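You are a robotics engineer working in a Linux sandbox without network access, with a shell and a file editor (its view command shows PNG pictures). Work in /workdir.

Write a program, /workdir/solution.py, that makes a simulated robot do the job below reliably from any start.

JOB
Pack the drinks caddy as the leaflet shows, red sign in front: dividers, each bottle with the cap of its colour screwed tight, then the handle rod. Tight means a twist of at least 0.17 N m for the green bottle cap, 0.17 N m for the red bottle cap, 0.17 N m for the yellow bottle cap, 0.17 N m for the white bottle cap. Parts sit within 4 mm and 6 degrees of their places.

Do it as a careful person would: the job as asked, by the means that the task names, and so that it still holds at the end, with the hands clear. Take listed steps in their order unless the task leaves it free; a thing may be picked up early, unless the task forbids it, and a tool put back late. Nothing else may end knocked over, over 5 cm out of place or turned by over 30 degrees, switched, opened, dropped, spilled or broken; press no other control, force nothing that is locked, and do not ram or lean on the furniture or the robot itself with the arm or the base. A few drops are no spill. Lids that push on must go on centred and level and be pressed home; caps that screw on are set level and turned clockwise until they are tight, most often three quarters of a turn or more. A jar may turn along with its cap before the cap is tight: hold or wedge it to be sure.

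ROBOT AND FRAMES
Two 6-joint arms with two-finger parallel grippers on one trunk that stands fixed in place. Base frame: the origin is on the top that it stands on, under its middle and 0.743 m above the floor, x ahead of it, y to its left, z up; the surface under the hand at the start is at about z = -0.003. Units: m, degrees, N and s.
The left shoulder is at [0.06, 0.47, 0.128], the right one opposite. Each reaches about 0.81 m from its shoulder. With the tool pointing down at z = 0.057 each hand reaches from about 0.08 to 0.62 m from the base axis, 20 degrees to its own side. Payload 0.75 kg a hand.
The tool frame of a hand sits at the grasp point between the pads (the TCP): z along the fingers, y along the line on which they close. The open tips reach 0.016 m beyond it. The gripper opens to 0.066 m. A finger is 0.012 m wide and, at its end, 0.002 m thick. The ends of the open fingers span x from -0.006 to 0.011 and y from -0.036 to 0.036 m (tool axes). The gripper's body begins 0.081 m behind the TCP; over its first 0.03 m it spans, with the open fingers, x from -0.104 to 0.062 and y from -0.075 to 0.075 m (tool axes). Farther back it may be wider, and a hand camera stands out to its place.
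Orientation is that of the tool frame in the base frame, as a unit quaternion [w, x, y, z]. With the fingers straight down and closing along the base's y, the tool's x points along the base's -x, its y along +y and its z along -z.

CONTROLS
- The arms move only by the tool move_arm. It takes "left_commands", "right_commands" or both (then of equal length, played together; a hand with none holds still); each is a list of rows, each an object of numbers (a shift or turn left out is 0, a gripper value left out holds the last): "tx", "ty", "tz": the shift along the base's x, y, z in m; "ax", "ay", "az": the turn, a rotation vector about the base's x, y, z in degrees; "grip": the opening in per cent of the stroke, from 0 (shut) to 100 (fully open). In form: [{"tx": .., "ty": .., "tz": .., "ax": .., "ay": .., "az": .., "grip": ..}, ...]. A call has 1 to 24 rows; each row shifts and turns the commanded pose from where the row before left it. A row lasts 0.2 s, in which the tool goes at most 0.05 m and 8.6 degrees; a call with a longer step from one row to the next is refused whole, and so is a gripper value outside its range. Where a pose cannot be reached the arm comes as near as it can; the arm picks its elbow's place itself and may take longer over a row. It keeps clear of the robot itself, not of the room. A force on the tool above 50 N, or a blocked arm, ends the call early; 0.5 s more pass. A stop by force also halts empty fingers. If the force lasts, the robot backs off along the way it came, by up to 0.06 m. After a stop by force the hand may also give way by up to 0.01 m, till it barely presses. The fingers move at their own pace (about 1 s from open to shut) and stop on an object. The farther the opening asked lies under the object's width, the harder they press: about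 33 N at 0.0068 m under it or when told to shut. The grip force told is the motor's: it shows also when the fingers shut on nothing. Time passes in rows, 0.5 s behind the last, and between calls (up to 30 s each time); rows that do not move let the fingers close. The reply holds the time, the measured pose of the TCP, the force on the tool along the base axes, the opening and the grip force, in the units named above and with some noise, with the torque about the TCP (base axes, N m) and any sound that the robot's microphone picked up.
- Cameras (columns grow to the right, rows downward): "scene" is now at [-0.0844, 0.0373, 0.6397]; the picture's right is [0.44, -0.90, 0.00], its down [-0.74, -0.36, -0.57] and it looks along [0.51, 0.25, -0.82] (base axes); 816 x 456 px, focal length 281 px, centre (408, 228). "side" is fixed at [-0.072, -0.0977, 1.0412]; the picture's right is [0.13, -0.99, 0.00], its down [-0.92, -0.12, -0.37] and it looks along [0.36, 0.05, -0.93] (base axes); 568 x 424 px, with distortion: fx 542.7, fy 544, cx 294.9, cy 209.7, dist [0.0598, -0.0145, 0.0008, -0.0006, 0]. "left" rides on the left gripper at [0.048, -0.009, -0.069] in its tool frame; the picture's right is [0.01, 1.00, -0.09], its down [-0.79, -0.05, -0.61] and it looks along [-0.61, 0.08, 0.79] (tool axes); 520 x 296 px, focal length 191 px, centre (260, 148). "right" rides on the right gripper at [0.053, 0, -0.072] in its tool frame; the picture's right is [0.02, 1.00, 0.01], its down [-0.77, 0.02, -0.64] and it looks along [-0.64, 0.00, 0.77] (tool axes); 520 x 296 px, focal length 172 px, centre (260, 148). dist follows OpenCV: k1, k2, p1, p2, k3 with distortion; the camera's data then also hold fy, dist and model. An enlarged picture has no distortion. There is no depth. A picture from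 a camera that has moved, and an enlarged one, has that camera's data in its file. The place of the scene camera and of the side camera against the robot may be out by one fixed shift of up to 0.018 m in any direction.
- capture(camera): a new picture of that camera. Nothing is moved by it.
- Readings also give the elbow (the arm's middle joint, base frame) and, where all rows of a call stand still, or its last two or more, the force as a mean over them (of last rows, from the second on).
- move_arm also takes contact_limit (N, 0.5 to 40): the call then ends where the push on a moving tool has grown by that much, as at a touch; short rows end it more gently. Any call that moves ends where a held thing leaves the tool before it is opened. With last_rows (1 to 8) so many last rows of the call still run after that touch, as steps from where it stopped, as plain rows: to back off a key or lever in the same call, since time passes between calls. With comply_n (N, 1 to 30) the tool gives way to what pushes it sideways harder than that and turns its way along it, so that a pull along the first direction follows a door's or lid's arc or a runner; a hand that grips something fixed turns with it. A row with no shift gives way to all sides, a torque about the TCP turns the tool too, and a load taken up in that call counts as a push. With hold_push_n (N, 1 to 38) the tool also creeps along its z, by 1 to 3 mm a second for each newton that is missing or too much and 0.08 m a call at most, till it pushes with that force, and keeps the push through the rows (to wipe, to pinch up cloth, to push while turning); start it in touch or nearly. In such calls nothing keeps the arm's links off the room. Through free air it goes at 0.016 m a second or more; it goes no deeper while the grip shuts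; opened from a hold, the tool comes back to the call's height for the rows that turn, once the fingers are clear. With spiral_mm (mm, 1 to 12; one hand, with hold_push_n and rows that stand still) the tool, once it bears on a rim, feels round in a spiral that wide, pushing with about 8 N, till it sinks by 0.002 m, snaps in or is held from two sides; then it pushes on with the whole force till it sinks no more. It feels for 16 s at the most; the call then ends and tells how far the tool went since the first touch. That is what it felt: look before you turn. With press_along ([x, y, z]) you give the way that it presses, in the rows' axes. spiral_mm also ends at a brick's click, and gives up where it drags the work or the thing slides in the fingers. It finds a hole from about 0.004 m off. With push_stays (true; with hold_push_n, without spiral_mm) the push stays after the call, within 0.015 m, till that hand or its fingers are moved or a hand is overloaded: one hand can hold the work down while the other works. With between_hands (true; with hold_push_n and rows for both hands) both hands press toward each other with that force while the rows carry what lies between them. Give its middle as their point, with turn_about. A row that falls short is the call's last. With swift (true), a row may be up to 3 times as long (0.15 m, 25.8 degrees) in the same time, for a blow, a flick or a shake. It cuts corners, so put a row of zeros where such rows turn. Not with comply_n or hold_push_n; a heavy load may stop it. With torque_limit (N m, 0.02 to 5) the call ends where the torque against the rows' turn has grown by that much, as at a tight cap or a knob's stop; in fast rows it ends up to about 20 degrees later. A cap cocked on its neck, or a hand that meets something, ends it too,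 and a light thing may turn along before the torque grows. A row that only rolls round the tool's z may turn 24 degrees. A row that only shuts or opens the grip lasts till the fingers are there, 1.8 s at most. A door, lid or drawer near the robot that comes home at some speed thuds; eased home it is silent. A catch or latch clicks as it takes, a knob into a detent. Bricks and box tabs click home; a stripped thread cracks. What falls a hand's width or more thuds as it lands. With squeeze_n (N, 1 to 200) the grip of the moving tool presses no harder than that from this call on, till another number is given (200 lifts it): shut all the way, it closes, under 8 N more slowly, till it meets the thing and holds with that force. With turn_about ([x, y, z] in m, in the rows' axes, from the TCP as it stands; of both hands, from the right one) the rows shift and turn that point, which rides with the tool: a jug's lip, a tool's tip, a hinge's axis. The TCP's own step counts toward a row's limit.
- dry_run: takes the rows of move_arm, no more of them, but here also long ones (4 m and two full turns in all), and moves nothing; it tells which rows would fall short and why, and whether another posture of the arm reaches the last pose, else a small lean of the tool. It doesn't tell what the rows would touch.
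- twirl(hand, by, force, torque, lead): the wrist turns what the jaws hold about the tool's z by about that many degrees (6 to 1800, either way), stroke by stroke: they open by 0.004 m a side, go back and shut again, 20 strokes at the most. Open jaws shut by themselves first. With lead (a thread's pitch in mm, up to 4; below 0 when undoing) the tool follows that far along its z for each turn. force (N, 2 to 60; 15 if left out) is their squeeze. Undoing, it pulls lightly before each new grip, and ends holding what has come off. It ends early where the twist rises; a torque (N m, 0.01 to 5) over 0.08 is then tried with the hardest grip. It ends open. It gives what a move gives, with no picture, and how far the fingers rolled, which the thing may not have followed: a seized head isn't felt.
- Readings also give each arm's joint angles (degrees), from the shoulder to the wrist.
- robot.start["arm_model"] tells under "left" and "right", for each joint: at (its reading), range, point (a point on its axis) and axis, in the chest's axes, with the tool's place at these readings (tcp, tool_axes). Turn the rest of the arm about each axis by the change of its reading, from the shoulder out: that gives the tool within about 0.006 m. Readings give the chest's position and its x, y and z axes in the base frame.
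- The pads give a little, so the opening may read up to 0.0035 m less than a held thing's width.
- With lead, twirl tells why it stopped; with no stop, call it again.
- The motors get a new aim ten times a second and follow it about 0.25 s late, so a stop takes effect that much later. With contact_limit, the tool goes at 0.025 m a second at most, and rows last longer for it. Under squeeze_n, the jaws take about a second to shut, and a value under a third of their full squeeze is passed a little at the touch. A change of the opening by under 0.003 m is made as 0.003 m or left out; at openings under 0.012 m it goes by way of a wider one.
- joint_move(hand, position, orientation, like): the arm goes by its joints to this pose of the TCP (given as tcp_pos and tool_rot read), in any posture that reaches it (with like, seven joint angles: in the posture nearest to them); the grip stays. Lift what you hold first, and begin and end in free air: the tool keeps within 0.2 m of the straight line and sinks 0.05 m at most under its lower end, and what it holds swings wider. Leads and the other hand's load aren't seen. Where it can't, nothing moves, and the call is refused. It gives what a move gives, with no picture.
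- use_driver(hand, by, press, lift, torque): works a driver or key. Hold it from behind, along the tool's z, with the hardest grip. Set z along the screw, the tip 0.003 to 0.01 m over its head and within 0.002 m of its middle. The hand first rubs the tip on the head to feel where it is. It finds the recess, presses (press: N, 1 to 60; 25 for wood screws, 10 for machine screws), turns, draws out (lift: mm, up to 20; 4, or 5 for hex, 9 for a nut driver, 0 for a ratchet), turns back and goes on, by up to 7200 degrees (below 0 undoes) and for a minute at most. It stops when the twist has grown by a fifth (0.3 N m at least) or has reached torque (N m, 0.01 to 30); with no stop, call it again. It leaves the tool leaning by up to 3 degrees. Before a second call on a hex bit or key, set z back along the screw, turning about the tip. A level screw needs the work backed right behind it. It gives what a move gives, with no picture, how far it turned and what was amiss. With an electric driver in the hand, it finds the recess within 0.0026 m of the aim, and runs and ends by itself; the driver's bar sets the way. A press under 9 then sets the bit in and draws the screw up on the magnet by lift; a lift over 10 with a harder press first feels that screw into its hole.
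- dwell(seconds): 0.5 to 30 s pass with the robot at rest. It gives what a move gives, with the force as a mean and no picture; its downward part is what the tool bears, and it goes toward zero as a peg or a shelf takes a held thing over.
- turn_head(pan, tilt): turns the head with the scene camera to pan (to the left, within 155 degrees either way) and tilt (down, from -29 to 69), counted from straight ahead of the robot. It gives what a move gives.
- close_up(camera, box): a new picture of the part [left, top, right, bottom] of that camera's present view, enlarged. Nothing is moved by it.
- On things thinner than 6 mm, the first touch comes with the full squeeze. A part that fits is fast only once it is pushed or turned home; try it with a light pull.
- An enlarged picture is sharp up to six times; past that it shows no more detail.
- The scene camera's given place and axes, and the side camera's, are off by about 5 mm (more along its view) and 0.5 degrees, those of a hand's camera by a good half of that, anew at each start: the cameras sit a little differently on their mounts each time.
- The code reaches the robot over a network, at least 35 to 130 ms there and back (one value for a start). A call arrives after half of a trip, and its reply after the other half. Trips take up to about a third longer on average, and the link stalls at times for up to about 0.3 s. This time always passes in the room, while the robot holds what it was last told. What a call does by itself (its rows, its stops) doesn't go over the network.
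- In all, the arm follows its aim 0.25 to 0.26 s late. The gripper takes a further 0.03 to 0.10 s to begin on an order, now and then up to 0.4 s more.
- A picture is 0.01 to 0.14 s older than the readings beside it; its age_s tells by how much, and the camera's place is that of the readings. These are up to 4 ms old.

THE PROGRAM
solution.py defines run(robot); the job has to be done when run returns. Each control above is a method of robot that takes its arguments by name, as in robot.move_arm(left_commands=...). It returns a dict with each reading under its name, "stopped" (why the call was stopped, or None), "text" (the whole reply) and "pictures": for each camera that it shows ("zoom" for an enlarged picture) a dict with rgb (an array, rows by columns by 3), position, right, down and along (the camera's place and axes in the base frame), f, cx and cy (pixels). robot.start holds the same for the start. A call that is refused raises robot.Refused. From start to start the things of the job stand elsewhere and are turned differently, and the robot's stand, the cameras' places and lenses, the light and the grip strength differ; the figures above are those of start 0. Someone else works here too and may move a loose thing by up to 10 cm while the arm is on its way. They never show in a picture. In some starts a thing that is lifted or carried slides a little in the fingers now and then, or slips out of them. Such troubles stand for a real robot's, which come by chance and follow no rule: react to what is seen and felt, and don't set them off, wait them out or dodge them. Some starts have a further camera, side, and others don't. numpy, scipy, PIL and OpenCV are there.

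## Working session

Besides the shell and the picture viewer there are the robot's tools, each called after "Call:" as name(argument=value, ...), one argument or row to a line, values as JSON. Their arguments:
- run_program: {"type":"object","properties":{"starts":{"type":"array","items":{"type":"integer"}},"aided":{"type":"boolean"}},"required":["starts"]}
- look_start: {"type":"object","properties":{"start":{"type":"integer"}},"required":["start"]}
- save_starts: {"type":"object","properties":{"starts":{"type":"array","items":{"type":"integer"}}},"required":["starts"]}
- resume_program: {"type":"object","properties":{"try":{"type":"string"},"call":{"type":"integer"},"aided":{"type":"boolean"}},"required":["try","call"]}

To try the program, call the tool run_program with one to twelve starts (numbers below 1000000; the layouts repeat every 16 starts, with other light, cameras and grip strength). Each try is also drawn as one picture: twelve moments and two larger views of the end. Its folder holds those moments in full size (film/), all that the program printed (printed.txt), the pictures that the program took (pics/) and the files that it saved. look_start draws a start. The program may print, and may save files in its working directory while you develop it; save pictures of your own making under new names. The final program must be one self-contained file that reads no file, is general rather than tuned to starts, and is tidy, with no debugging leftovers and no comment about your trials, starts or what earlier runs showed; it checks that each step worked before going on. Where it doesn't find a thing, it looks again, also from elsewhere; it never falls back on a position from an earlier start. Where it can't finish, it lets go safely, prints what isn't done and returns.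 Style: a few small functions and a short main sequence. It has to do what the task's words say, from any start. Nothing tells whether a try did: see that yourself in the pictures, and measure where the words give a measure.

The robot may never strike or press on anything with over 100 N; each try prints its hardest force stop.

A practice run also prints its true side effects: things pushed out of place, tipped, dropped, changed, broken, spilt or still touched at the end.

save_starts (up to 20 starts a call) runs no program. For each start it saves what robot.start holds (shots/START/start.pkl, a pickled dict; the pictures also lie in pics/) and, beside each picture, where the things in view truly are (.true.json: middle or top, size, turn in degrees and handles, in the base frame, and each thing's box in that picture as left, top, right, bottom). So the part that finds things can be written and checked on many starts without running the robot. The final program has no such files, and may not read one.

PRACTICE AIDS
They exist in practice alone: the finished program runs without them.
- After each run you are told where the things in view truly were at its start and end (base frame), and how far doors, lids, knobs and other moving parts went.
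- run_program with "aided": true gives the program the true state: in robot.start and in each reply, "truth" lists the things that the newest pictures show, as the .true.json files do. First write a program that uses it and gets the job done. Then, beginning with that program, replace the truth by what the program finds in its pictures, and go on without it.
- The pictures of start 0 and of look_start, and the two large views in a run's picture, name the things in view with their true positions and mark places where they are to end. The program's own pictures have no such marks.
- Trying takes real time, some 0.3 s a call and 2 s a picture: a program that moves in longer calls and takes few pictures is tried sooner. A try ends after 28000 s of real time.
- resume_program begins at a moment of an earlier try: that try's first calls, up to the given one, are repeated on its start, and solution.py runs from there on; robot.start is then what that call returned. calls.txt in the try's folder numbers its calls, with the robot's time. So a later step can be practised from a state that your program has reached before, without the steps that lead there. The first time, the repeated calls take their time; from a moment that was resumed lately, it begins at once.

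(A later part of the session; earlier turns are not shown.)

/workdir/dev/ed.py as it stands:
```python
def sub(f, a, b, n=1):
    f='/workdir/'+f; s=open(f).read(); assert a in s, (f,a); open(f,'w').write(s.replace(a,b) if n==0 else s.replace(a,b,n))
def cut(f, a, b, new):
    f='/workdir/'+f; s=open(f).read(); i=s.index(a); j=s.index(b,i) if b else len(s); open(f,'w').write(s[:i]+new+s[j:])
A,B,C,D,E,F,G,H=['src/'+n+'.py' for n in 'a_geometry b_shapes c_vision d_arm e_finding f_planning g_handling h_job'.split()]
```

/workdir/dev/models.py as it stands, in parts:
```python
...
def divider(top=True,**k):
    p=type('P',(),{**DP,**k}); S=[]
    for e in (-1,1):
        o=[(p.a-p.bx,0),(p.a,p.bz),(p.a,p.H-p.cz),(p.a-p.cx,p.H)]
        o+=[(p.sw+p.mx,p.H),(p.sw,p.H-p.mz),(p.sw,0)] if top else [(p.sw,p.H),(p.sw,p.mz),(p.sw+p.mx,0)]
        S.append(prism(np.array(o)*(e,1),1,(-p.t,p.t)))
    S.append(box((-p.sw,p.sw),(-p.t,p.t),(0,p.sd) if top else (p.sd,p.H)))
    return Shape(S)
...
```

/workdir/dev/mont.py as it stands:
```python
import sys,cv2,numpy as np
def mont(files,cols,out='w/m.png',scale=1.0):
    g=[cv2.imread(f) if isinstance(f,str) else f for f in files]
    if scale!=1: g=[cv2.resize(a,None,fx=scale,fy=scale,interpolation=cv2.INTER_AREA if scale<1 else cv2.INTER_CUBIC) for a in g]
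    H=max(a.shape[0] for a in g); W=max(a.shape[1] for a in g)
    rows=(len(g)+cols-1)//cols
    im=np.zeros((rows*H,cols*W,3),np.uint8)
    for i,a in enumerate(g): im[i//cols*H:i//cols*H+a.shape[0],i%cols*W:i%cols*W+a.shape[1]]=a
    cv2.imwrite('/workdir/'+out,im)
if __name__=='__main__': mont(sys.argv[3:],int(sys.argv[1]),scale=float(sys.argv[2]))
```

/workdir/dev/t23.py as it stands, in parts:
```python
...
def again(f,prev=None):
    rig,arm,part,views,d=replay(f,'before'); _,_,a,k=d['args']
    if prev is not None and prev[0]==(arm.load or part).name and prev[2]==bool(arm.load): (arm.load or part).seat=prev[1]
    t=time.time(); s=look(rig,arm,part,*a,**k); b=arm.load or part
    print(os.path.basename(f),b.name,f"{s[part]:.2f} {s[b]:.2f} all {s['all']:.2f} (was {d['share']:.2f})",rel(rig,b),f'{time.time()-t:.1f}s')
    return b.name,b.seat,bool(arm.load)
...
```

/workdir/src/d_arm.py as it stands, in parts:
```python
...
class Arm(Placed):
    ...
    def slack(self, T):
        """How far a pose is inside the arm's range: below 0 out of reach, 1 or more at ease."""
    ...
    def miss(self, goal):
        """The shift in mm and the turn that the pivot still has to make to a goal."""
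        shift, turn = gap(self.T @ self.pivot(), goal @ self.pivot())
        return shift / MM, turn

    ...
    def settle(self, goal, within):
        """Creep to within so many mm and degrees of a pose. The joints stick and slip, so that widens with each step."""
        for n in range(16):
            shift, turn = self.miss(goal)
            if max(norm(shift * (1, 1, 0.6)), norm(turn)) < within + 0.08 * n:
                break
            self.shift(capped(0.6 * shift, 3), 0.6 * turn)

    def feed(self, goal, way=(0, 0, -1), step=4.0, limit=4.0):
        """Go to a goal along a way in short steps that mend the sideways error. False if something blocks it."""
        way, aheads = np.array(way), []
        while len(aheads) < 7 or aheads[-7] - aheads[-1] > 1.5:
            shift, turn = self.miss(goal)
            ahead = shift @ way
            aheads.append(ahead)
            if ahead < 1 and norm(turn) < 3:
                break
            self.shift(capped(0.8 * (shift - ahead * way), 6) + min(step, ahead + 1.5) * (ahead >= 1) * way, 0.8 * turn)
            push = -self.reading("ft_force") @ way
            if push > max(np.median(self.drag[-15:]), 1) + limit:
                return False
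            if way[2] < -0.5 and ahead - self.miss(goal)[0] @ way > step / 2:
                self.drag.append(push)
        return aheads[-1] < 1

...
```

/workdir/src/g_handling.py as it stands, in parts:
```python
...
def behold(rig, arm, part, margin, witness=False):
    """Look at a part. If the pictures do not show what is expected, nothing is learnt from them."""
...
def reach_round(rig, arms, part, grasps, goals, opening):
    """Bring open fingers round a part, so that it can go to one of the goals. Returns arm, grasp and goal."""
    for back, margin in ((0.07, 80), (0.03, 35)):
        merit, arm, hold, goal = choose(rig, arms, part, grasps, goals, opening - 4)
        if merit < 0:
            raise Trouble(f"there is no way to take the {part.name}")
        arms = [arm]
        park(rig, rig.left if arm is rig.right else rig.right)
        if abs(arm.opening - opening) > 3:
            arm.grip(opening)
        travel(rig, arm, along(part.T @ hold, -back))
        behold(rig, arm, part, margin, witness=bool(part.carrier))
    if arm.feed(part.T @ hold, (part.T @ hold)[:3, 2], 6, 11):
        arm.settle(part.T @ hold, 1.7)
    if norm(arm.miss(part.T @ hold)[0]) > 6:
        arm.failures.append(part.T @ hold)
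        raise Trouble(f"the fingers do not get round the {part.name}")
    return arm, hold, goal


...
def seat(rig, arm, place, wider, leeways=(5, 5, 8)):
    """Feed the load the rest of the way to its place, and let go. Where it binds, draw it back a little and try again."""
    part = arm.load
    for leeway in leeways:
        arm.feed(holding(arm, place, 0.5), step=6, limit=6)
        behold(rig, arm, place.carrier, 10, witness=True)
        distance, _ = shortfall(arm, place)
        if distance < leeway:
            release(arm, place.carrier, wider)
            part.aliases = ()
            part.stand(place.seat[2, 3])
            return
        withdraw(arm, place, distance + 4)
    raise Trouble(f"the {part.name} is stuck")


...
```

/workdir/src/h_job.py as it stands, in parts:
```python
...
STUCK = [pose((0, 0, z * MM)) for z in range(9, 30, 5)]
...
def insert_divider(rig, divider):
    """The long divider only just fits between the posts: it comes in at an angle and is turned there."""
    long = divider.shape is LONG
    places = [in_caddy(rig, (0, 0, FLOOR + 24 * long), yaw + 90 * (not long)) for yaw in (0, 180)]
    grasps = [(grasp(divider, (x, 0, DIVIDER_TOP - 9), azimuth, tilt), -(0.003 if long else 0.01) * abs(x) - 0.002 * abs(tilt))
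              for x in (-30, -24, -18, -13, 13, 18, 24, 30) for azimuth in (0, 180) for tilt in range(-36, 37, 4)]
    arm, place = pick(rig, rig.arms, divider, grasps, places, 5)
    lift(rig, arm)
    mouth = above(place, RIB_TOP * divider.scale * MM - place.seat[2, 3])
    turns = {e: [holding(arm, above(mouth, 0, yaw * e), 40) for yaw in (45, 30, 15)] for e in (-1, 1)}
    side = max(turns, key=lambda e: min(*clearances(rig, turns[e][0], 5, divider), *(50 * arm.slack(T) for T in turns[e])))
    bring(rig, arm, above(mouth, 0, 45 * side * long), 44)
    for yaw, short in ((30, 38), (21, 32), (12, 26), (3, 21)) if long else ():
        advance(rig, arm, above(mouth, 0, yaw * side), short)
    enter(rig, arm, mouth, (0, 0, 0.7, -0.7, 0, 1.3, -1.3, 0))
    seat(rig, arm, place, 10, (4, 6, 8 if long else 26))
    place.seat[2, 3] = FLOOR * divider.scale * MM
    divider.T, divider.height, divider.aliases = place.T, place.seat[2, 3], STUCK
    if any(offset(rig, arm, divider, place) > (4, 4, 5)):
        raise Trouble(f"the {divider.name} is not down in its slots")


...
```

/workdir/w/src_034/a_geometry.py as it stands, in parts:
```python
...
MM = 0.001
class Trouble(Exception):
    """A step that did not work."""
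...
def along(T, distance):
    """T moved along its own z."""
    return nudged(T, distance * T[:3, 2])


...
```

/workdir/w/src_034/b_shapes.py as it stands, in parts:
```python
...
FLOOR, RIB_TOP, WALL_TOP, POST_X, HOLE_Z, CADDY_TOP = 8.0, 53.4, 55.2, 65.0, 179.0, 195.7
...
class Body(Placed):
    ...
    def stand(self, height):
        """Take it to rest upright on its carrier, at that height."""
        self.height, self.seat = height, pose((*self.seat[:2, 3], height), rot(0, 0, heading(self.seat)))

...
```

Call:
run_program(
  starts=[8,9,10,11],
  aided=true,
)

```text
start 8: the program ran to its end; ended at 1902 s after 1906 calls; force stops 0; side effects: none; picture: runs/036_start8/film.png
truly, at the start (base frame, m): drinks caddy middle [0.196, -0.048, 0.092], turned -76.0 degrees; long pale divider middle [0.292, 0.277, 0.04], turned 0.0 degrees; short dark divider middle [0.293, 0.211, 0.04], turned -31.0 degrees; cane juice bottle middle [0.395, -0.1, 0.063], turned 86.0 degrees; rose drink bottle middle [0.489, -0.092, 0.063], turned 28.0 degrees; turmeric drink bottle middle [0.488, -0.018, 0.063], turned 91.0 degrees; coconut milk bottle middle [0.391, -0.035, 0.063], turned -94.0 degrees; handle rod middle [0.291, 0.344, 0.025], turned 1.0 degrees; green bottle cap middle [0.316, 0.152, 0.017], turned 86.0 degrees; red bottle cap middle [0.274, 0.127, 0.017], turned 117.0 degrees; yellow bottle cap middle [0.362, 0.155, 0.017], turned 17.0 degrees; white bottle cap middle [0.219, 0.154, 0.017], turned 134.0 degrees; divider board middle [0.292, 0.244, 0.011], turned 1.0 degrees; bottle tray middle [0.431, -0.062, 0.006], turned -88.0 degrees; leaflet middle [0.643, -0.135, 0.131], turned -87.0 degrees; packed snack box middle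 [0.65, 0.257, 0.224], turned -85.0 degrees
truly, at the end (base frame, m): drinks caddy middle [0.179, -0.036, 0.092], turned -91.0 degrees; long pale divider middle [0.178, -0.036, 0.037], turned -91.0 degrees; short dark divider middle [0.178, -0.036, 0.037], turned 179.0 degrees; cane juice bottle middle [0.156, -0.006, 0.064], turned 89.0 degrees; rose drink bottle middle [0.153, -0.065, 0.064], turned -93.0 degrees; turmeric drink bottle middle [0.205, -0.007, 0.064], turned 90.0 degrees; coconut milk bottle middle [0.204, -0.065, 0.064], turned 88.0 degrees; handle rod middle [0.179, -0.035, 0.167], turned -91.0 degrees; green bottle cap middle [0.156, -0.006, 0.118], turned 67.0 degrees; red bottle cap middle [0.153, -0.065, 0.118], turned -53.0 degrees; yellow bottle cap middle [0.205, -0.007, 0.118], turned -137.0 degrees; white bottle cap middle [0.204, -0.065, 0.118], turned -156.0 degrees; divider board middle [0.292, 0.249, 0.011], turned 1.0 degrees

start 9: the program ran to its end; ended at 728 s after 620 calls; force stops 0; side effects: none; picture: runs/036_start9/film.png
truly, at the start (base frame, m): drinks caddy middle [0.261, -0.075, 0.089], turned -69.0 degrees; long pale divider middle [0.268, 0.274, 0.034], turned -172.0 degrees; short dark divider middle [0.287, 0.207, 0.034], turned 57.0 degrees; cane juice bottle middle [0.402, -0.073, 0.058], turned 122.0 degrees; rose drink bottle middle [0.456, 0.002, 0.058], turned 123.0 degrees; turmeric drink bottle middle [0.475, -0.059, 0.058], turned 17.0 degrees; coconut milk bottle middle [0.373, 0.007, 0.058], turned -154.0 degrees; handle rod middle [0.258, 0.343, 0.019], turned -172.0 degrees; green bottle cap middle [0.363, 0.131, 0.01], turned 151.0 degrees; red bottle cap middle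 [0.216, 0.107, 0.01], turned -2.0 degrees; yellow bottle cap middle [0.315, 0.128, 0.01], turned -70.0 degrees; white bottle cap middle [0.261, 0.132, 0.01], turned 160.0 degrees; divider board middle [0.273, 0.239, 0.004], turned 8.0 degrees; bottle tray middle [0.419, -0.032, -0.002], turned -75.0 degrees; packed snack box middle [0.614, 0.277, 0.216], turned -97.0 degrees; packed snack box middle [0.624, 0.274, 0.163], turned -100.0 degrees
truly, at the end (base frame, m): drinks caddy middle [0.189, -0.034, 0.089], turned -90.0 degrees; long pale divider middle [0.188, -0.033, 0.031], turned 90.0 degrees; short dark divider middle [0.188, -0.034, 0.031], turned 0.0 degrees; cane juice bottle middle [0.162, -0.002, 0.06], turned 90.0 degrees; rose drink bottle middle [0.392, -0.055, 0.018], turned 133.0 degrees; turmeric drink bottle middle [0.474, -0.059, 0.058], turned 17.0 degrees; coconut milk bottle middle [0.373, 0.006, 0.058], turned -154.0 degrees; handle rod middle [0.257, 0.345, 0.019], turned -172.0 degrees; green bottle cap middle [0.363, 0.133, 0.01], turned 151.0 degrees; red bottle cap middle [0.216, 0.109, 0.01], turned -2.0 degrees; yellow bottle cap middle [0.315, 0.131, 0.01], turned -70.0 degrees; white bottle cap middle [0.261, 0.134, 0.01], turned 161.0 degrees; divider board middle [0.272, 0.241, 0.004], turned 8.0 degrees

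start 10: the program ran to its end; ended at 2335 s after 2381 calls; force stops 0; side effects: none; picture: runs/036_start10/film.png
truly, at the start (base frame, m): drinks caddy middle [0.203, -0.025, 0.086], turned -71.0 degrees; long pale divider middle [0.282, 0.245, 0.035], turned 179.0 degrees; short dark divider middle [0.277, 0.198, 0.035], turned -142.0 degrees; cane juice bottle middle [0.447, -0.032, 0.058], turned -78.0 degrees; rose drink bottle middle [0.376, -0.027, 0.058], turned 79.0 degrees; turmeric drink bottle middle [0.465, -0.104, 0.058], turned -163.0 degrees; coconut milk bottle middle [0.379, -0.104, 0.058], turned 104.0 degrees; handle rod middle [0.264, 0.323, 0.021], turned 180.0 degrees; green bottle cap middle [0.192, 0.109, 0.013], turned -88.0 degrees; red bottle cap middle [0.348, 0.147, 0.013], turned 40.0 degrees; yellow bottle cap middle [0.296, 0.153, 0.013], turned -81.0 degrees; white bottle cap middle [0.257, 0.11, 0.013], turned -53.0 degrees; bottle tray middle [0.429, -0.074, 0.003], turned -85.0 degrees; divider board middle [0.264, 0.226, 0.007], turned 0.0 degrees; packed snack box middle [0.618, 0.268, 0.22], turned -86.0 degrees; packed snack box middle [0.629, 0.266, 0.168], turned -88.0 degrees
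truly, at the end (base frame, m): drinks caddy middle [0.182, -0.071, 0.086], turned -90.0 degrees; long pale divider middle [0.182, -0.071, 0.032], turned 90.0 degrees; short dark divider middle [0.182, -0.071, 0.032], turned -1.0 degrees; cane juice bottle middle [0.158, -0.043, 0.059], turned -88.0 degrees; rose drink bottle middle [0.157, -0.099, 0.059], turned -88.0 degrees; turmeric drink bottle middle [0.206, -0.043, 0.059], turned -90.0 degrees; coconut milk bottle middle [0.208, -0.1, 0.059], turned -91.0 degrees; handle rod middle [0.182, -0.07, 0.16], turned -90.0 degrees; green bottle cap middle [0.158, -0.043, 0.112], turned 76.0 degrees; red bottle cap middle [0.157, -0.099, 0.112], turned -19.0 degrees; yellow bottle cap middle [0.206, -0.043, 0.112], turned -145.0 degrees; white bottle cap middle [0.208, -0.1, 0.112], turned 63.0 degrees; divider board middle [0.263, 0.23, 0.007], turned -1.0 degrees

start 11: the program ran to its end; ended at 1945 s after 2016 calls; force stops 0; side effects: none; picture: runs/036_start11/film.png
truly, at the start (base frame, m): drinks caddy middle [0.199, -0.02, 0.095], turned -109.0 degrees; long pale divider middle [0.298, 0.272, 0.041], turned -169.0 degrees; short dark divider middle [0.297, 0.227, 0.041], turned 158.0 degrees; cane juice bottle middle [0.366, 0.001, 0.065], turned -3.0 degrees; rose drink bottle middle [0.37, -0.081, 0.065], turned -175.0 degrees; turmeric drink bottle middle [0.455, -0.053, 0.065], turned -11.0 degrees; coconut milk bottle middle [0.458, 0.03, 0.065], turned 133.0 degrees; handle rod middle [0.281, 0.364, 0.026], turned -173.0 degrees; green bottle cap middle [0.269, 0.177, 0.018], turned -125.0 degrees; red bottle cap middle [0.243, 0.131, 0.018], turned -35.0 degrees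; yellow bottle cap middle [0.342, 0.143, 0.018], turned -44.0 degrees; white bottle cap middle [0.369, 0.182, 0.018], turned 98.0 degrees; divider board middle [0.293, 0.261, 0.012], turned 7.0 degrees; packed snack box middle [0.611, 0.271, 0.233], turned -82.0 degrees; bottle tray middle [0.425, -0.021, 0.006], turned -87.0 degrees; packed snack box middle [0.623, 0.27, 0.174], turned -84.0 degrees
truly, at the end (base frame, m): drinks caddy middle [0.183, -0.039, 0.095], turned -90.0 degrees; long pale divider middle [0.183, -0.039, 0.038], turned 90.0 degrees; short dark divider middle [0.183, -0.039, 0.038], turned -1.0 degrees; cane juice bottle middle [0.159, -0.009, 0.067], turned -90.0 degrees; rose drink bottle middle [0.159, -0.07, 0.067], turned 91.0 degrees; turmeric drink bottle middle [0.21, -0.009, 0.067], turned 88.0 degrees; coconut milk bottle middle [0.209, -0.071, 0.067], turned 87.0 degrees; handle rod middle [0.183, -0.039, 0.174], turned 90.0 degrees; green bottle cap middle [0.159, -0.009, 0.123], turned 98.0 degrees; red bottle cap middle [0.159, -0.07, 0.123], turned -167.0 degrees; yellow bottle cap middle [0.21, -0.009, 0.123], turned -126.0 degrees; white bottle cap middle [0.209, -0.071, 0.123], turned 92.0 degrees; divider board middle [0.293, 0.26, 0.012], turned 7.0 degrees
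```

```bash
cd /workdir; cp -r src w/src_036; cat > dev/s.sh <<'E'
#!/bin/bash
# s.sh RUN : troubles and calls per step
for d in /workdir/runs/$1_start*; do echo -n "== ${d##*_}: "; grep -nE "^(Trouble|Stopped|Trace|CHECKPOINT|SLOW)|SOUND" $d/log.txt | cut -c1-75 | sed -E 's/CHECKPOINT ([0-9]+) ([0-9]+).*/[\1]\2/; s/Trouble: (the )?//' | tr '\n' ' '; echo; done
E
chmod +x dev/s.sh; dev/s.sh 036
```

```text
== start10: 23:[1]57 61:long divider is not down in its slots. 71:stopped in row 1 (left hand): the held thing left the tool; the 82:fingers missed the long divider. 115:[2]257 146:short divider is not down in its slots. 156:fingers missed the short divider. 186:[3]466 195:stopped in row 4 (right hand): the held thing left the tool; t 219:[4]560 242:[5]626 264:[6]694 287:[7]762 306:[8]817 325:[9]872 331:yellow cap is not as expected. 355:[10]945 381:[11]1023 416:[12]1267 455:[13]1520 487:[14]1763 527:[15]2011 540:[16]2049 552:[17]2082 564:[18]2110 567:[19]2112 651:rod is not centred. 671:[20]2375 
== start11: 23:[1]52 53:[2]121 73:short divider is not down in its slots. 95:[3]252 117:[4]317 141:[5]382 163:[6]452 195:[7]539 215:[8]599 240:[9]682 261:[10]741 280:[11]795 324:[12]1043 357:[13]1279 402:[14]1527 442:[15]1771 454:[16]1794 466:[17]1829 478:[18]1858 481:[19]1860 530:[20]2010 
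== start8: 14:caddy is not as expected. 29:[1]64 59:[2]135 87:[3]230 109:[4]301 133:[5]385 163:[6]480 186:[7]546 205:[8]599 224:[9]651 245:[10]706 270:[11]771 313:[12]1007 348:[13]1227 380:[14]1436 417:[15]1647 430:[16]1682 433:[17]1684 447:[18]1739 460:[19]1769 508:[20]1900 
== start9: 23:[1]56 61:[2]148 81:short divider is not down in its slots. 91:fingers missed the short divider. 114:short divider is not down in its slots. 123:fingers missed the short divider. 146:[3]407 169:[4]479 180:fingers do not get round the red bottle. 187:red bottle is not as expected. 200:red bottle is not as expected. 213:red bottle is not as expected. 232:fingers missed the red bottle. 233:Stopped: giving up on the red bottle. Not done: insert bottle (red bott 
```

```bash
cd /workdir && sed -n 169,187p runs/036_start9/log.txt | sed 's/  */ /g' | cut -c1-330; echo; sed -n 72,115p runs/036_start9/log.txt | grep -v "^choose" | sed 's/  */ /g; s/ corr.*//' | cut -c1-190
```

```text
CHECKPOINT 4 479 time 525.5
choose red bottle -0.08 right at [ 0. 0. 124.05] z [ 0.35 -0.61 -0.71] x [-0.59 -0.37 -0.71] 0.1s
choose red bottle 1.06 right at [ 0. 0. 124.05] z [ 0.5 0. -0.87] x [-0.87 0. -0.5 ] 0.1s
#485 v127 look right red bottle 0.54 corr [-0.85 6.93 5.95] [-0.3 0.34 -0.77] 1s
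choose red bottle 1.09 right at [ 0. 0. 124.05] z [ 0.48 0.13 -0.87] x [-0.84 -0.22 -0.5 ] 0.1s
ALIAS red bottle [ 0.06 -0.09 -0.09] [ 0.24 -0.18 61.74]
#487 v128 look right red bottle 0.60 ALL0.52 corr [-0.65 -0.34 0.56] [ 0.42 -0.51 0.41] 1s
 #505 feed True 9.2,13.8,-28.7 F-3.5 | 5.7,10.3,-21.0 F-2.8 | 1.8,6.3,-14.4 F-3.2 | -0.9,2.4,-8.2 F0.6 | -0.3,2.2,-9.1 F0.8 | 1.0,3.4,-7.3 F0.4 | 1.6,4.1,-6.4 F0.7 | 2.1,4.2,-6.5 F1.4 | 2.3,4.6,-5.0 F0.1 | 3.5,6.1,-4.6 F0.6 | 3.9,6.4,12.0 F-2.2 | 4.3,7.5,3.4 F-1.0 | 4.4,7.8,3.6 F-0.8 | 5.2,8.5,-2.0 F-0.4 | 6.0,8.4,-1.6 F1.2 | 6.
 #510 MOVED red bottle -3 -2 1 1 3
 #520 MOVED red bottle -7 -5 -1 6 -3
settle 16 [14.8 18.1 2.9] from [ 6.6 9.3 3.4 -0.8 -0.2 15. ]
Trouble: the fingers do not get round the red bottle.
 #525 MOVED red bottle -54 -50 -40 3 89
#528 v129 caddy [186.38 -24.07 -14.5 ] -89.0 moved [-0.58 -2.07 0.04] [-0.04 -0.01 -1.29] ([0.189, -0.034, 0.089], -90.0)
choose red bottle 0.33 right at [ 0. 0. 124.05] z [-0. -0.5 -0.87] x [-0.86 -0.01 -0.51] 0.1s
choose red bottle 1.02 right at [ 0. 0. 124.05] z [ 0.25 -0.43 -0.87] x [-0.43 0.75 -0.5 ] 0.1s
ALIAS red bottle [-0.05 -0.06 -0.11] [ 0.46 -0.26 119.34]
#531 v130 look right red bottle 0.00 ALL0.44 corr [ 0.93 -0.25 0.13] [-0.29 0.31 -0.12] 2s
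Trouble: the red bottle is not as expected.

#187 v52 look left caddy 0.66 load 0.67 est [-0.47 -0.1 99.12 89.82] true [ 0. 0. 97. -89.] tilt 0
 #190 feed True 0.2,-0.5,-2.3 F2.8 | 0.1,0.2,-1.6 F3.0 | 0.3,0.1,-0.4 F2.5 turn [ 0.24 -0.09 -0.11]
#192 v54 look left caddy 0.67 load 0.66 est [ -0.21 -0.17 93.26 -89.95] true [ 0. 0. 92. -89.] tilt 0
 #196 feed True -0.4,0.7,-12.3 F1.7 | -0.2,0.4,-9.4 F3.1 | 0.4,-0.6,-4.2 F2.4 | 0.4,-0.4,-0.8 F2.1 turn [-0.28 0.08 0.23]
#198 v56 look left caddy 0.66 load 0.65 est [-0.17 -0.46 79.66 89.74] true [ 0.02 -1. 78. -90. ] tilt 0
 #205 feed False 1.0,1.1,-32.7 F3.2 | 1.2,-0.1,-25.8 F2.3 | -0.1,0.4,-20.3 F2.5 | -0.2,0.2,-14.7 F3.2 | 0.3,-2.1,-7.7 F2.5 | -0.1,0.0,-1.1 F3.0 | -0.1,0.2,-0.0 F9.5 turn [ 0.01 -0.06 -0.07]
#207 v58 look left caddy 0.63 load 0.70 est [ 0.84 1.11 42.3 89.88] true [ 0. 0. 40. -90.] tilt 1
ALIAS short divider [ 0.17 0.02 23.74] [-0. 0. -0.04]
#212 v60 look left short divider 0.62
Trouble: the short divider is not down in its slots.
#221 v61 caddy [185.44 -33.75 -14.32] -89.6 moved [ 0.12 1.12 -0.1 ] [ 0.08 -0.08 0.42] ([0.188, -0.043, 0.089], -90.0)
ALIAS short divider [ 0.11 -0.31 23.95] [ 0. -0. 0.25]
#226 v63 look left short divider 0.63
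ALIAS short divider [ 0.43 -0.18 23.64] [-0. 0. -0.]
#229 v65 look left short divider 0.67
 #236 feed True 7.2,0.6,-23.9 F1.4 | 5.7,0.0,-18.5 F0.7 | 4.0,-0.2,-13.5 F0.3 | 1.7,-0.2,-11.6 F1.6 | 0.4,0.2,-11.3 F0.2 | -0.0,-0.9,-4.6 F-0.5 | -0.0,-0.1,-1.0 F2.5 turn [-0.17 0.15 0.11]
grip 0.0
Trouble: the fingers missed the short divider.
#247 v66 caddy [185.55 -33.67 -14.4 ] -89.6 moved [ 0.38 -0.85 -0.09] [ 0.02 -0.04 -1.02] ([0.188, -0.043, 0.089], -90.0)
ALIAS short divider [-0.17 -0.43 24.04] [ 0. -0. 0.16]
#252 v68 look left short divider 0.68 ALL0.58
#255 v70 look left short divider 0.61
 #265 feed True 10.1,0.9,-50.7 F3.2 | 11.5,0.7,-45.6 F3.0 | 11.9,0.6,-40.6 F2.6 | 11.1,0.2,-34.6 F2.3 | 10.4,-0.2,-29.3 F2.9 | 7.3,0.3,-24.1 F2.5 | 6.2,0.3,-16.4 F2.6 | 3.5,0.4,-12.7 F3.4 | 
grip 3.7
 #267 MOVED caddy 0 6 0 0 0
#271 v72 look left caddy 0.60 load 0.61 est [ 3.46 5.43 143.17 -89.34] true [ 3.88 7.07 140. -89. ] tilt 1
 #273 feed True -2.0,1.5,-4.5 F-2.7 | 0.8,0.7,-2.9 F-1.8 turn [ 0.43 0.05 -0.24]
#275 v74 look left caddy 0.61 load 0.62 est [ 0.84 -0.67 134.76 -89.82] true [ 0.98 1.02 131. -89. ] tilt 1
 #285 feed True 2.1,0.9,-29.0 F-0.5 | 0.4,0.8,-28.5 F3.0 | -0.3,0.3,-27.1 F0.5 | -0.4,0.6,-25.4 F2.3 | -0.3,-0.3,-22.2 F3.8 | -0.2,0.1,-19.7 F3.3 | -0.3,-0.2,-15.5 F3.2 | -0.4,0.1,-11.4 F2.8
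#287 v76 look left caddy 0.65 load 0.65 est [ -0.52 0.2 102.84 89.77] true [ -0.02 1. 100. -90. ] tilt 2
 #291 feed True -0.2,0.9,-8.4 F3.7 | -0.0,-0.2,-4.6 F3.7 | 0.2,-0.4,-1.0 F4.0 | -0.2,0.1,1.3 F3.4 turn [0.16 0.06 0.03]
#293 v78 look left caddy 0.63 load 0.65 est [-0.04 0.59 91.23 89.84] true [ -0.02 1. 89. -89. ] tilt 2
 #296 feed True -0.2,-0.1,-8.4 F3.4 | -0.0,-0.3,-4.8 F3.4 | 0.1,-0.4,-0.0 F2.6 turn [-0.1 -0.06 -0.1 ]
#298 v80 look left caddy 0.63 load 0.66 est [-0.21 -0.13 79.19 89.97] true [ -0.02 1. 77. -89. ] tilt 2
 #306 feed False 0.2,0.6,-30.6 F3.7 | 0.2,0.1,-24.1 F2.7 | 0.7,0.5,-17.4 F2.6 | 0.9,0.2,-12.9 F2.8 | 0.7,0.2,-7.3 F4.3 | 0.7,0.0,-3.3 F5.8 | 0.9,0.9,-1.4 F8.4 | 0.9,1.4,0.3 F9.9 turn [0.35 0
#308 v82 look left caddy 0.61 load 0.70 est [ 0.91 0.48 44.7 89.79] true [ 0.98 1.02 40. -89. ] tilt 0
ALIAS short divider [ 0.01 -0.43 24.24] [ 0. -0. 0.17]
#313 v84 look left short divider 0.64
Trouble: the short divider is not down in its slots.
#320 v85 caddy [186.34 -29.19 -14.47] -89.6 moved [ 0.59 -0.94 -0.06] [ 0.02 -0.02 -1.14] ([0.188, -0.038, 0.089], -91.0)
```

```bash
cd /workdir && python3 dev/mont.py 2 0.9 runs/036_start9/v059* runs/036_start9/v060* runs/036_start9/v127* runs/036_start9/v128*; sed -n 50,83p runs/036_start10/log.txt | grep -v "^choose" | sed 's/  */ /g; s/ corr.*//' | cut -c1-190
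```

```text
 #105 MOVED caddy 4 0 0 3 0
 #105 feed True 4.1,2.6,1.7 F-2.9 turn [1.15 0.13 1.67]
#107 v28 look left caddy 0.72 load 0.69 est [ 0.44 -8.71 93.15 -4.13] true [-1.25 -7.9 93. -4. ] tilt 1
 #110 feed True 2.3,0.6,-5.8 F-3.7 | -0.4,-0.2,-2.7 F0.5 | -1.0,2.5,-0.5 F2.4 turn [0.34 0.24 0.07]
#112 v30 look left caddy 0.72 load 0.70 est [ 1.28 -0. 85.36 0.07] true [ 0. 0. 85. 0.] tilt 0
 #116 feed True 0.8,-1.4,-7.1 F-1.1 | 0.5,-0.0,-4.3 F3.9 | -0.1,0.5,-1.8 F3.7 | 0.1,0.2,2.6 F2.5 turn [ 0.22 -0.03 -0.07]
#118 v32 look left caddy 0.72 load 0.69 est [-5.15 0.12 70.89 0.16] true [-0.99 0.16 63. 0. ] tilt 2
 #119 feed True 0.6,-3.3,3.1 F2.9 turn [-1.57 -0.29 -0.16]
#121 v34 look left caddy 0.68 load 0.75 est [-6.35 -0.06 59.05 0.11] true [ 0.16 0.99 49. 0. ] tilt 2
ALIAS long divider [-0.12 -0.09 19.28] [-0. -0.01 0.06]
#126 v36 look left long divider 0.62
Trouble: the long divider is not down in its slots.
#137 v37 caddy [203.32 -43.55 -5.27] -81.0 moved [-0.09 0.22 -0.03] [ 0.12 -0.03 -0.02] ([0.199, -0.041, 0.086], -81.0)
#142 v39 look left long divider 0.64
ALIAS long divider [-0.3 -0.75 19.18] [ 0. -0. 0.09]
#145 v41 look left long divider 0.70
 #148 feed True 0.2,-0.5,-3.0 F1.8 | 0.2,0.3,-1.7 F3.5 | 0.4,-0.5,2.3 F2.2 turn [ 0.12 0.24 -0. ]
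 #149 STOP
grip 0.0
Trouble: stopped in row 1 (left hand): the held thing left the tool; the commanded pose is now the measured one.
 #150 MOVED caddy 2 -3 0 0 0
#159 v42 caddy [204.37 -43.64 -5.3 ] -80.8 moved [ 0.88 -0.68 -0.03] [ 0.01 -0.01 -0.09] ([0.2, -0.041, 0.086], -81.0)
#164 v44 look left long divider 0.65
ALIAS long divider [-0.17 -0.45 19.28] [ 0. -0.02 0.31]
#168 v46 look left long divider 0.70
 #171 feed True -0.7,1.3,-7.3 F1.7 | -0.5,0.5,-4.4 F2.1 | 1.0,1.4,-1.0 F0.8 turn [ 0.55 -0.14 0.09]
settle 1 [ 1. 1.3 -0.8] from [ 1. 1.4 -1. 0.6 -0.1 0.1]
grip 0.0
Trouble: the fingers missed the long divider.
#183 v47 caddy [204.3 -43.58 -5.35] -80.7 moved [-0.23 -0.59 -0.05] [ 0.02 0.01 -0.33] ([0.2, -0.041, 0.086], -81.0)
```

View /workdir/w/m.png

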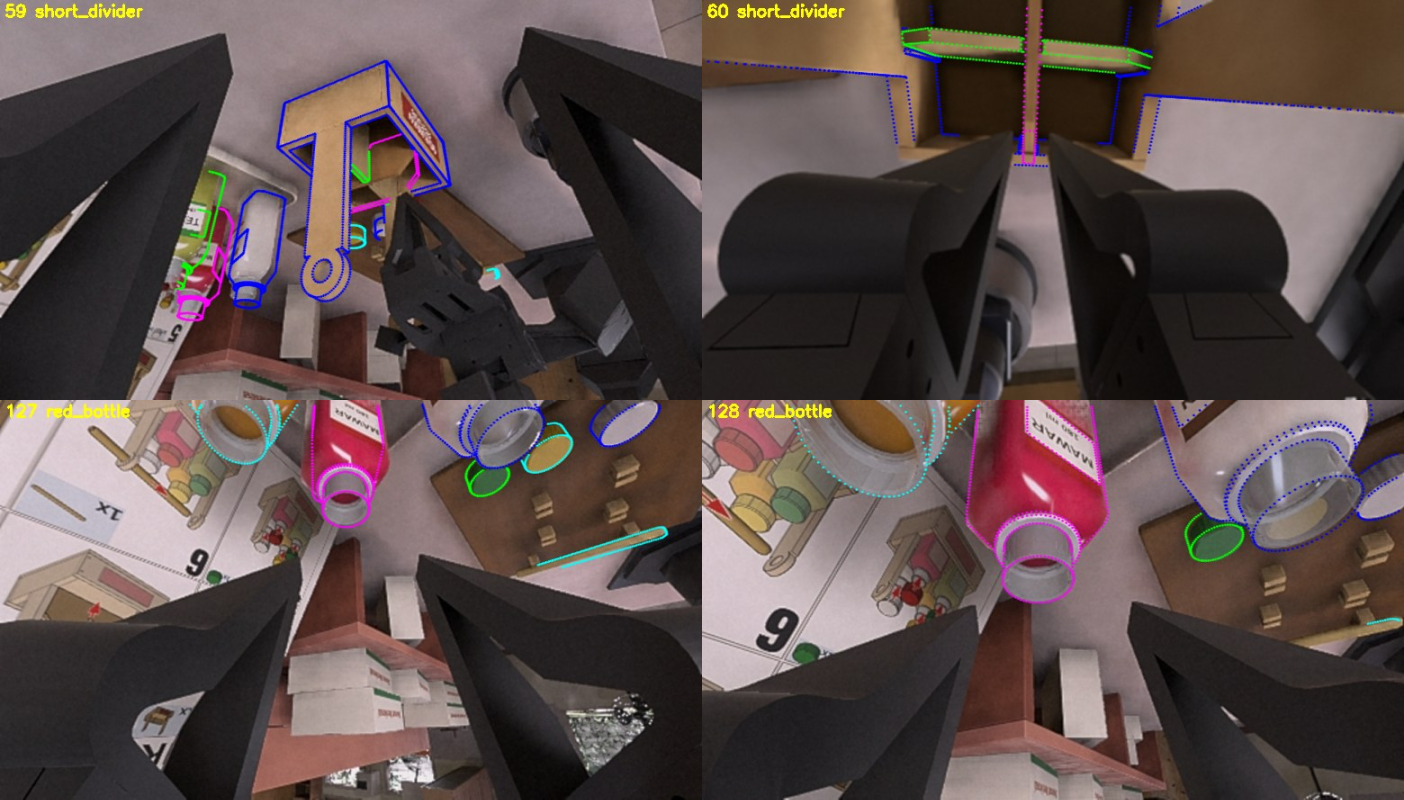

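```bash
cd /workdir && python3 - <<'E'
exec(open('/workdir/dev/ed.py').read())
sub(G,"    for back, margin in ((0.07, 80), (0.03, 35)):","    for back, margin in [(0.07, 80)] + 3 * [(0.03, 35)]:")
sub(G,'''        behold(rig, arm, part, margin, witness=bool(part.carrier))
''','''        behold(rig, arm, part, margin, witness=bool(part.carrier))
        if norm(np.r_[arm.miss(along(part.T @ hold, -0.03))]) < 13:
            break
''')
sub(D,'''        way, aheads = np.array(way), []
''','''        if self.slack(goal) < -0.3:
            raise Trouble(f"the {self.name} arm does not reach that far")
        way, aheads = np.array(way), []
''')
sub(D,'''        for n in range(16):
            shift, turn = self.miss(goal)
            if max(norm(shift * (1, 1, 0.6)), norm(turn)) < within + 0.08 * n:
''','''        farthest = norm(self.miss(goal)[0]) + 4
        for n in range(16):
            shift, turn = self.miss(goal)
            if max(norm(shift * (1, 1, 0.6)), norm(turn)) < within + 0.08 * n or norm(shift) > farthest:
''')
sub(G,'''    """Feed the load the rest of the way to its place, and let go. Where it binds, draw it back a little and try again."""''','''    """Feed the load the rest of the way to its place, and let go. Returns how far it had to drop.

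    Where it binds, draw it back a little and try again.
    """''')
sub(G,'''            part.stand(place.seat[2, 3])
            return
''','''            part.stand(place.seat[2, 3])
            return distance
''')
sub(H,'''    seat(rig, arm, place, 10, (4, 6, 8 if long else 26))
    place.seat[2, 3] = FLOOR * divider.scale * MM
    divider.T, divider.height, divider.aliases = place.T, place.seat[2, 3], STUCK
''','''    if seat(rig, arm, place, 10, (4, 6, 8 if long else 26)) > 8:
        divider.aliases = STUCK
    divider.height = place.seat[2, 3] = FLOOR * divider.scale * MM
    divider.T = place.T
''')
E
sed -n 568,671p runs/036_start10/log.txt | grep -v "^choose" | sed 's/  */ /g; s/ corr.*//; s/ turn .*//; s/look \(.\)[a-z]* /\1 /' | awk '{ if ($2=="feed") {n=split($0,a,"|"); print $1,$2,$3,n,a[n]} else print }' | cut -c1-130 | tr '\n' '|'; echo; echo; sed -n 283,324p runs/036_start11/log.txt | grep -E "settle|roll" | sed 's/  */ /g; s/settle /s/; s/roll /r/' | tr '\n' '|'
```

```text
#2120 v315 l rod 0.82|#2122 v316 l rod 0.86|#2128 feed True 6  0.6,0.2,1.8 F3.1|grip 12.2|#2133 v318 l caddy 0.72 load 0.78 est [-187.7 -2.53 163.94 2.51] true [-187.94 -5.28 165. 3. ] tilt 6|#2141 feed True 8  1.3,0.4,0.5 F5.9|#2143 v320 l caddy 0.72 load 0.72 est [-160.26 -1.13 166.43 -0.28] true [-155.98 -2.72 165. 0. ] tilt 1|#2146 feed True 3  -1.2,-0.7,-0.5 F4.9|#2148 v322 l caddy 0.71 load 0.72 est [-147.86 2.05 165.22 -0.11] true [-143.03 0.5 164. 0. ] tilt 0| #2150 MOVED caddy -1 -5 0 0 0| #2152 MOVED caddy 0 -7 0 0 0|#2152 feed True 4  2.4,-0.1,-1.2 F4.8|#2154 v324 l caddy 0.71 load 0.66 est [-144.28 -1.42 166.35 -0.08] true [-140. -1.44 166. 0. ] tilt 1|#2157 feed True 3  1.2,-0.5,0.0 F6.1|#2159 v326 l caddy 0.71 load 0.70 est [-161.94 -1.66 165.09 -0.2 ] true [-157.99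 -1.76 165. 0. ] tilt 1|#2162 feed True 3  -1.0,-0.7,-0.6 F5.1|#2164 v328 l caddy 0.72 load 0.73 est [-156.88 0.87 166.5 0.35] true [-153.03 0.33 166. 0. ] tilt 1|#2167 feed True 3  1.0,2.3,-1.1 F5.2|#2169 v330 l caddy 0.72 load 0.69 est [-144.32 -0.18 166.09 -0.09] true [-140.01 -0.44 165. 0. ] tilt 1| #2171 MOVED caddy 1 -5 0 -1 0|#2172 feed True 3  -1.0,-0.2,0.4 F5.1|#2174 v332 l caddy 0.72 load 0.67 est [-139.71 -1.83 165.61 0.9 ] true [-135.99 -2.75 165. 1. ] tilt 1|#2178 feed True 4  1.4,-1.4,0.7 F6.0|#2180 v334 l caddy 0.71 load 0.68 est [-162.34 -1.69 166.02 -0. ] true [-158.97 -3.55 165. 0. ] tilt 0|#2183 feed True 3  0.2,0.2,1.0 F5.7|#2185 v336 l caddy 0.72 load 0.71 est [-156.5 -0.43 164.39 0.14] true [-153.05 -1.34 164. 0. ] tilt 1|#2188 feed True 3  -0.3,0.8,0.2 F4.5|#2190 v338 l caddy 0.72 load 0.72 est [-145.95 0.88 165.66 -0.13] true [-142.09 0.04 165. 0. ] tilt 1|#2194 feed True 4  0.1,2.0,0.3 F5.6|#2196 v340 l caddy 0.71 load 0.66 est [-130.11 1.3 165.26 -0.35] true [-126.06 -0.4 165. 0. ] tilt 1|#2198 v342 l caddy 0.71 load 0.67 est [-129.45 1.16 165.46 -0.34] true [-126.06 -0.4 165. 0. ] tilt 1|#2200 feed True 2  -0.4,0.8,-0.5 F5.4|#2202 v344 l caddy 0.72 load 0.68 est [-120.32 0.73 165.74 0. ] true [-118.07 -0.12 165. 0. ] tilt 2|#2204 v346 l caddy 0.72 load 0.67 est [-119.17 0.58 165.92 0. ] true [-118.07 -0.12 165. 0. ] tilt 2|#2209 feed True 5  0.3,1.5,-0.3 F6.5|#2211 v348 l caddy 0.71 load 0.68 est [-100.81 1.29 165.58 -0.32] true [-100.08 0.51 165. 0. ] tilt 2|#2213 v350 l caddy 0.71 load 0.69 est [-100.84 1.3 165.57 -0.29] true [-100.08 0.51 165. 0. ] tilt 2|#2218 feed True 5  -0.2,-0.4,-0.5 F4.0|#2220 v352 l caddy 0.72 load 0.73 est [-80.66 0.99 166.08 0.08] true [-81.06 0.17 165. 1. ] tilt 3|#2222 v354 l caddy 0.72 load 0.73 est [-80.74 0.93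 166.27 0.11] true [-81.06 0.17 165. 1. ] tilt 3| #2226 MOVED caddy 0 -4 0 0 0|#2227 feed True 5  -0.7,0.1,-0.4 F7.0|#2229 v356 l caddy 0.71 load 0.74 est [-62.18 0.48 165.89 0.36] true [-62.07 0.83 165. 1. ] tilt 3|#2238 v358 l rod 0.67|#2241 v360 l rod 0.69|#2247 feed True 6  -0.5,-0.1,1.3 F2.8|grip 12.2|#2250 v362 l caddy 0.68 load 0.74 est [-61.79 -0.01 164.93 -0.14] true [-62.07 0.83 165. 0. ] tilt 3|#2254 feed True 4  -0.0,1.5,0.9 F8.2|#2256 v364 l caddy 0.68 load 0.66 est [-47.4 0.9 165.33 -0.11] true [-48.08 1.32 165. 0. ] tilt 4|#2259 feed True 3  0.7,0.6,-0.2 F8.8|#2261 v366 l caddy 0.70 load 0.73 est [-35.43 -0.43 165.65 0.37] true [-36.01 -0.26 165. 0. ] tilt 3|#2263 feed True 2  0.1,-0.9,-0.2 F9.4|#2265 v368 l caddy 0.70 load 0.74 est [-26.09 0.03 167.29 -0.1 ] true [-28.05 1.02 165. 0. ] tilt 3| #2268 MOVED caddy 1 -5 0 0 0|#2269 feed True 4  -0.9,0.9,-0.2 F11.4|#2271 v370 l caddy 0.70 load 0.75 est [-18.7 -0.04 167.01 0.57] true [-20.02 0.3 164. 0. ] tilt 3| #2273 MOVED caddy -1 4 0 0 0|#2275 feed True 4  0.8,-1.9,0.4 F10.7|#2277 v372 l caddy 0.68 load 0.69 est [-36.88 0.06 164.76 -0.75] true [-38.05 0.67 165. -1. ] tilt 2|#2277 feed True 1  #2277 feed True|#2279 v374 l caddy 0.67 load 0.70 est [-36.74 -0.01 164.66 -0.83] true [-38.05 0.67 165. -1. ] tilt 2|#2283 feed True 4  -0.8,0.7,-6.5 F9.5|#2285 v376 l caddy 0.72 load 0.74 est [-24.66 0.84 169.71 0.21] true [-27.05 1.06 168. 0. ] tilt 5|#2288 feed True 3  0.9,0.1,-0.5 F9.1|#2290 v378 l caddy 0.72 load 0.78 est [-12.94 0.32 167.39 -0.41] true [-14.99 -0.52 165. 0. ] tilt 1| #2294 MOVED caddy 2 -4 0 0 0|settle 11 [-0.1 0.6 -1.7]|#2303 v380 l caddy 0.72 load 0.72 est [ -3.32 0.02 166.61 -0.78] true [ -5. -0.17 165. 0. ] tilt 1| #2305 MOVED caddy 0 -4 0 0 0|settle 2 [ 0.2 0.3 -1.1]|#2307 v382 l caddy 0.72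 load 0.76 est [ -3.86 0.11 166.56 -0.84] true [ -6. -0.21 165. 1. ] tilt 1|settle 6 [-0.1 -0.4 -1.3]|#2315 v384 l caddy 0.72 load 0.74 est [ -3.91 0.22 166.32 -0.82] true [ -5. -0.09 165. 0. ] tilt 1| #2316 MOVED caddy 0 -5 0 2 0|settle 9 [ 0.6 -0.4 -1. ]|#2326 v386 l caddy 0.72 load 0.74 est [ -4.05 0.23 166.37 -0.81] true [ -5. 0. 165. 0.] tilt 1| #2328 MOVED rod -1 1 0 0 12|#2331 v388 l rod 0.72|Trouble: the rod is not centred.|#2338 v389 caddy [186.83 -72.88 -5.6 ] -89.8 moved [-2. -3.58 -0.16] [-0.11 -0.25 -2.22] ([0.183, -0.071, 0.086], -90.0)|#2343 v391 l rod 0.68|#2346 v393 l rod 0.68|#2352 feed True 6  0.4,-1.3,4.8 F2.7|settle 2 [ 0.3 1.4 -0.1] from [ 0.4 -1.3 4.8 -0.5 -0.2 -0.1]| #2355 MOVED rod 0 1 0 -1 -7|grip 12.2|#2357 v395 l caddy 0.72 load 0.72 est [ -6.23 0.47 166.21 -0.98] true [ -7. 0. 165. -1.] tilt 6|#2357 feed True 1  #2357 feed True|#2359 v397 l caddy 0.73 load 0.72 est [ -6.1 0.47 166.41 -1.05] true [ -7. 0. 165. -1.] tilt 6|#2359 feed True 1  #2359 feed True|#2361 v399 l caddy 0.72 load 0.71 est [ -5.97 0.44 166.53 -1.11] true [ -7. 0. 165. -1.] tilt 6|settle 7 [-0.3 0.4 -1.2]|#2370 v401 l caddy 0.72 load 0.72 est [ -0.1 0.41 165.87 -0.29] true [ -1. 0. 165. 1.] tilt 5| #2371 MOVED rod 0 0 0 -1 7|#2375 v403 l rod 0.71|DONE est [ -0.83 0.14 164.93 -0.27] true [ -1. 0. 165. 0.] tilt 12 285s|CHECKPOINT 20 2375 time 2325.9|

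s2 [0.1 0.4 0.6] from [ 0.1 1.7 2.2 -0. -0.1 0.4]|s1 [0.6 0.3 0.5] from [ 2. 0.2 0.9 0.3 0.2 -0. ]|s6 [0. 0.9 2.6] from [ 0.8 1. 0.1 1.5 -0.1 -0. ]|s2 [-0.2 -0.1 -1.8] from [-0.8 0.9 -5.3 0.4 0.5 0.5]|s2 [-0.7 1.2 -1.6] from [-1. 1.5 -1.6 0.4 -0.2 0.1]|s1 [ 0.5 -0. -2.2] from [ 1.4 -0. -1.8 0.1 0.3 0.2]|s4 [0.1 0.2 1.5] from [-0.2 -1.2 -2. 1.4 -0.1 -0.2]|s2 [ 0.1 -1. -1.6] from [-0.1 0.8 -5.2 0.7 0.3 0.5]|s1 [-0.7 0.1 -2.2] from [-0.8 0.1 -2.3 0.1 0.2 0.1]| r10 0.17| r2.5 0.21| r2.5 0.25| r2.5 0.27| r2.5 0.32| r0 0.27| r0 0.27| r0 0.28| r2.5 0.31| r0 0.27| r0 0.31| r0 0.28| r2.5 0.32| r0 0.25| r0 0.26| r0 0.29| r2.5 0.60| r0 0.63| r0 0.59| r0 0.61|
```

```bash
cd /workdir && grep -l SOUND runs/*/log.txt | head; grep -ih "sound\|heard" runs/*/printed.txt | sort | uniq -c | head -5; python3 - <<'E'
import re,glob
for f in sorted(glob.glob('/workdir/runs/036*/log.txt')):
    t=open(f).read().split('CHECKPOINT')
    for k in range(11,15):
        if k<len(t): print(f[-15:-8],k+1,' '.join({'10':'T','2.5':'','0':'z'}.get(a,a+':')+b[2:] if b[0]!='-' else a+':'+b for a,b in re.findall(r'roll (\S+) (\S+)',t[k])),'| settles',sum(map(int,re.findall(r'settle (\d+)',t[k]))),re.findall(r'true \[(.*?)\]',t[k])[-1:] )
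E
```

```text
runs/024_start0/log.txt
start10 12 T17 20 22 27 26 26 40 z45 z41 z49 | settles 31 ['-27.86 -24.04 117.   -18.  ']
start10 13 T15 20 18 26 26 28 30 z33 z33 z34 | settles 39 [' 28.14 -25.   117.    66.  ']
start10 14 T13 T18 38 z38 z37 z40 | settles 32 ['-27.56  25.48 117.   -56.  ']
start10 15 T14 T19 20 21 26 45 z39 z35 42 z33 z40 z39 | settles 25 [' 28.56  25.5  117.   -26.  ']
start11 12 T17 21 25 27 32 z27 z27 z28 31 z27 z31 z28 32 z25 z26 z29 60 z63 z59 z61 | settles 21 ['-31.41 -23.46 124.     6.  ']
start11 13 T21 22 23 26 27 44 z49 z46 z44 | settles 21 [' 28. -22. 124. -78.']
start11 14 T15 13 16 16 21 23 23 23 28 30 z24 z25 z24 31 z25 z21 z27 49 z49 z46 z47 | settles 24 ['-30.  27. 124. -36.']
start11 15 T19 19 25 24 27 29 28 43 z38 z38 z39 | settles 30 [' 31.  26. 124.   2.']
_start8 12 T23 21 32 z31 z29 z27 32 z30 z30 z24 25 20 25 24 35 z37 z34 z34 | settles 28 ['-27. -24. 119. -25.']
_start8 13 T14 13 18 22 16 19 17 18 42 z41 z35 z37 | settles 25 [' 29. -26. 119.  38.']
_start8 14 T18 21 19 19 22 42 z40 z43 z40 | settles 21 ['-28.47  26.51 119.   -50.  ']
_start8 15 T12 T15 16 21 21 21 20 29 z27 z23 z26 39 z35 z32 z28 | settles 22 [' 29.54  26.52 119.   -66.  ']
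```

```bash
cd /workdir && grep -B6 -A3 SOUND runs/024_start0/log.txt | cut -c1-160 | head -30
```

```text
   #328 MOVED caddy -8 6 -5 -9 1
   #329 MOVED caddy 0 1 0 -3 0
   #330 MOVED caddy -3 2 -2 -2 1
   #331 feed True 0.8,2.0,-12.4 F-1.8 | 0.1,1.3,-6.9 F-0.4 | 1.5,-1.1,-3.2 F1.9 | 1.0,-1.0,0.0 F2.3 turn [0.48 0.23 0.01]
#333 v89 look right caddy 0.31 load 0.66 est [ 17.78 -12.58  58.77  10.83] true [  4.54  -8.33 129.    30.  ] tilt 7 corr [  6.22 -23.84  -4.68] [-4.22  5.6  10
   #334 MOVED caddy -332 -114 -275 -137 105
   #335 SOUND heard: thud
   #335 MOVED caddy -646 -442 -435 177 -130
   #337 MOVED caddy 2 1 -3 -1 -1
#337 v91 look right long divider 0.36  corr [-3.   -5.38  1.11] [-0.57  1.39  2.72] 2s
```

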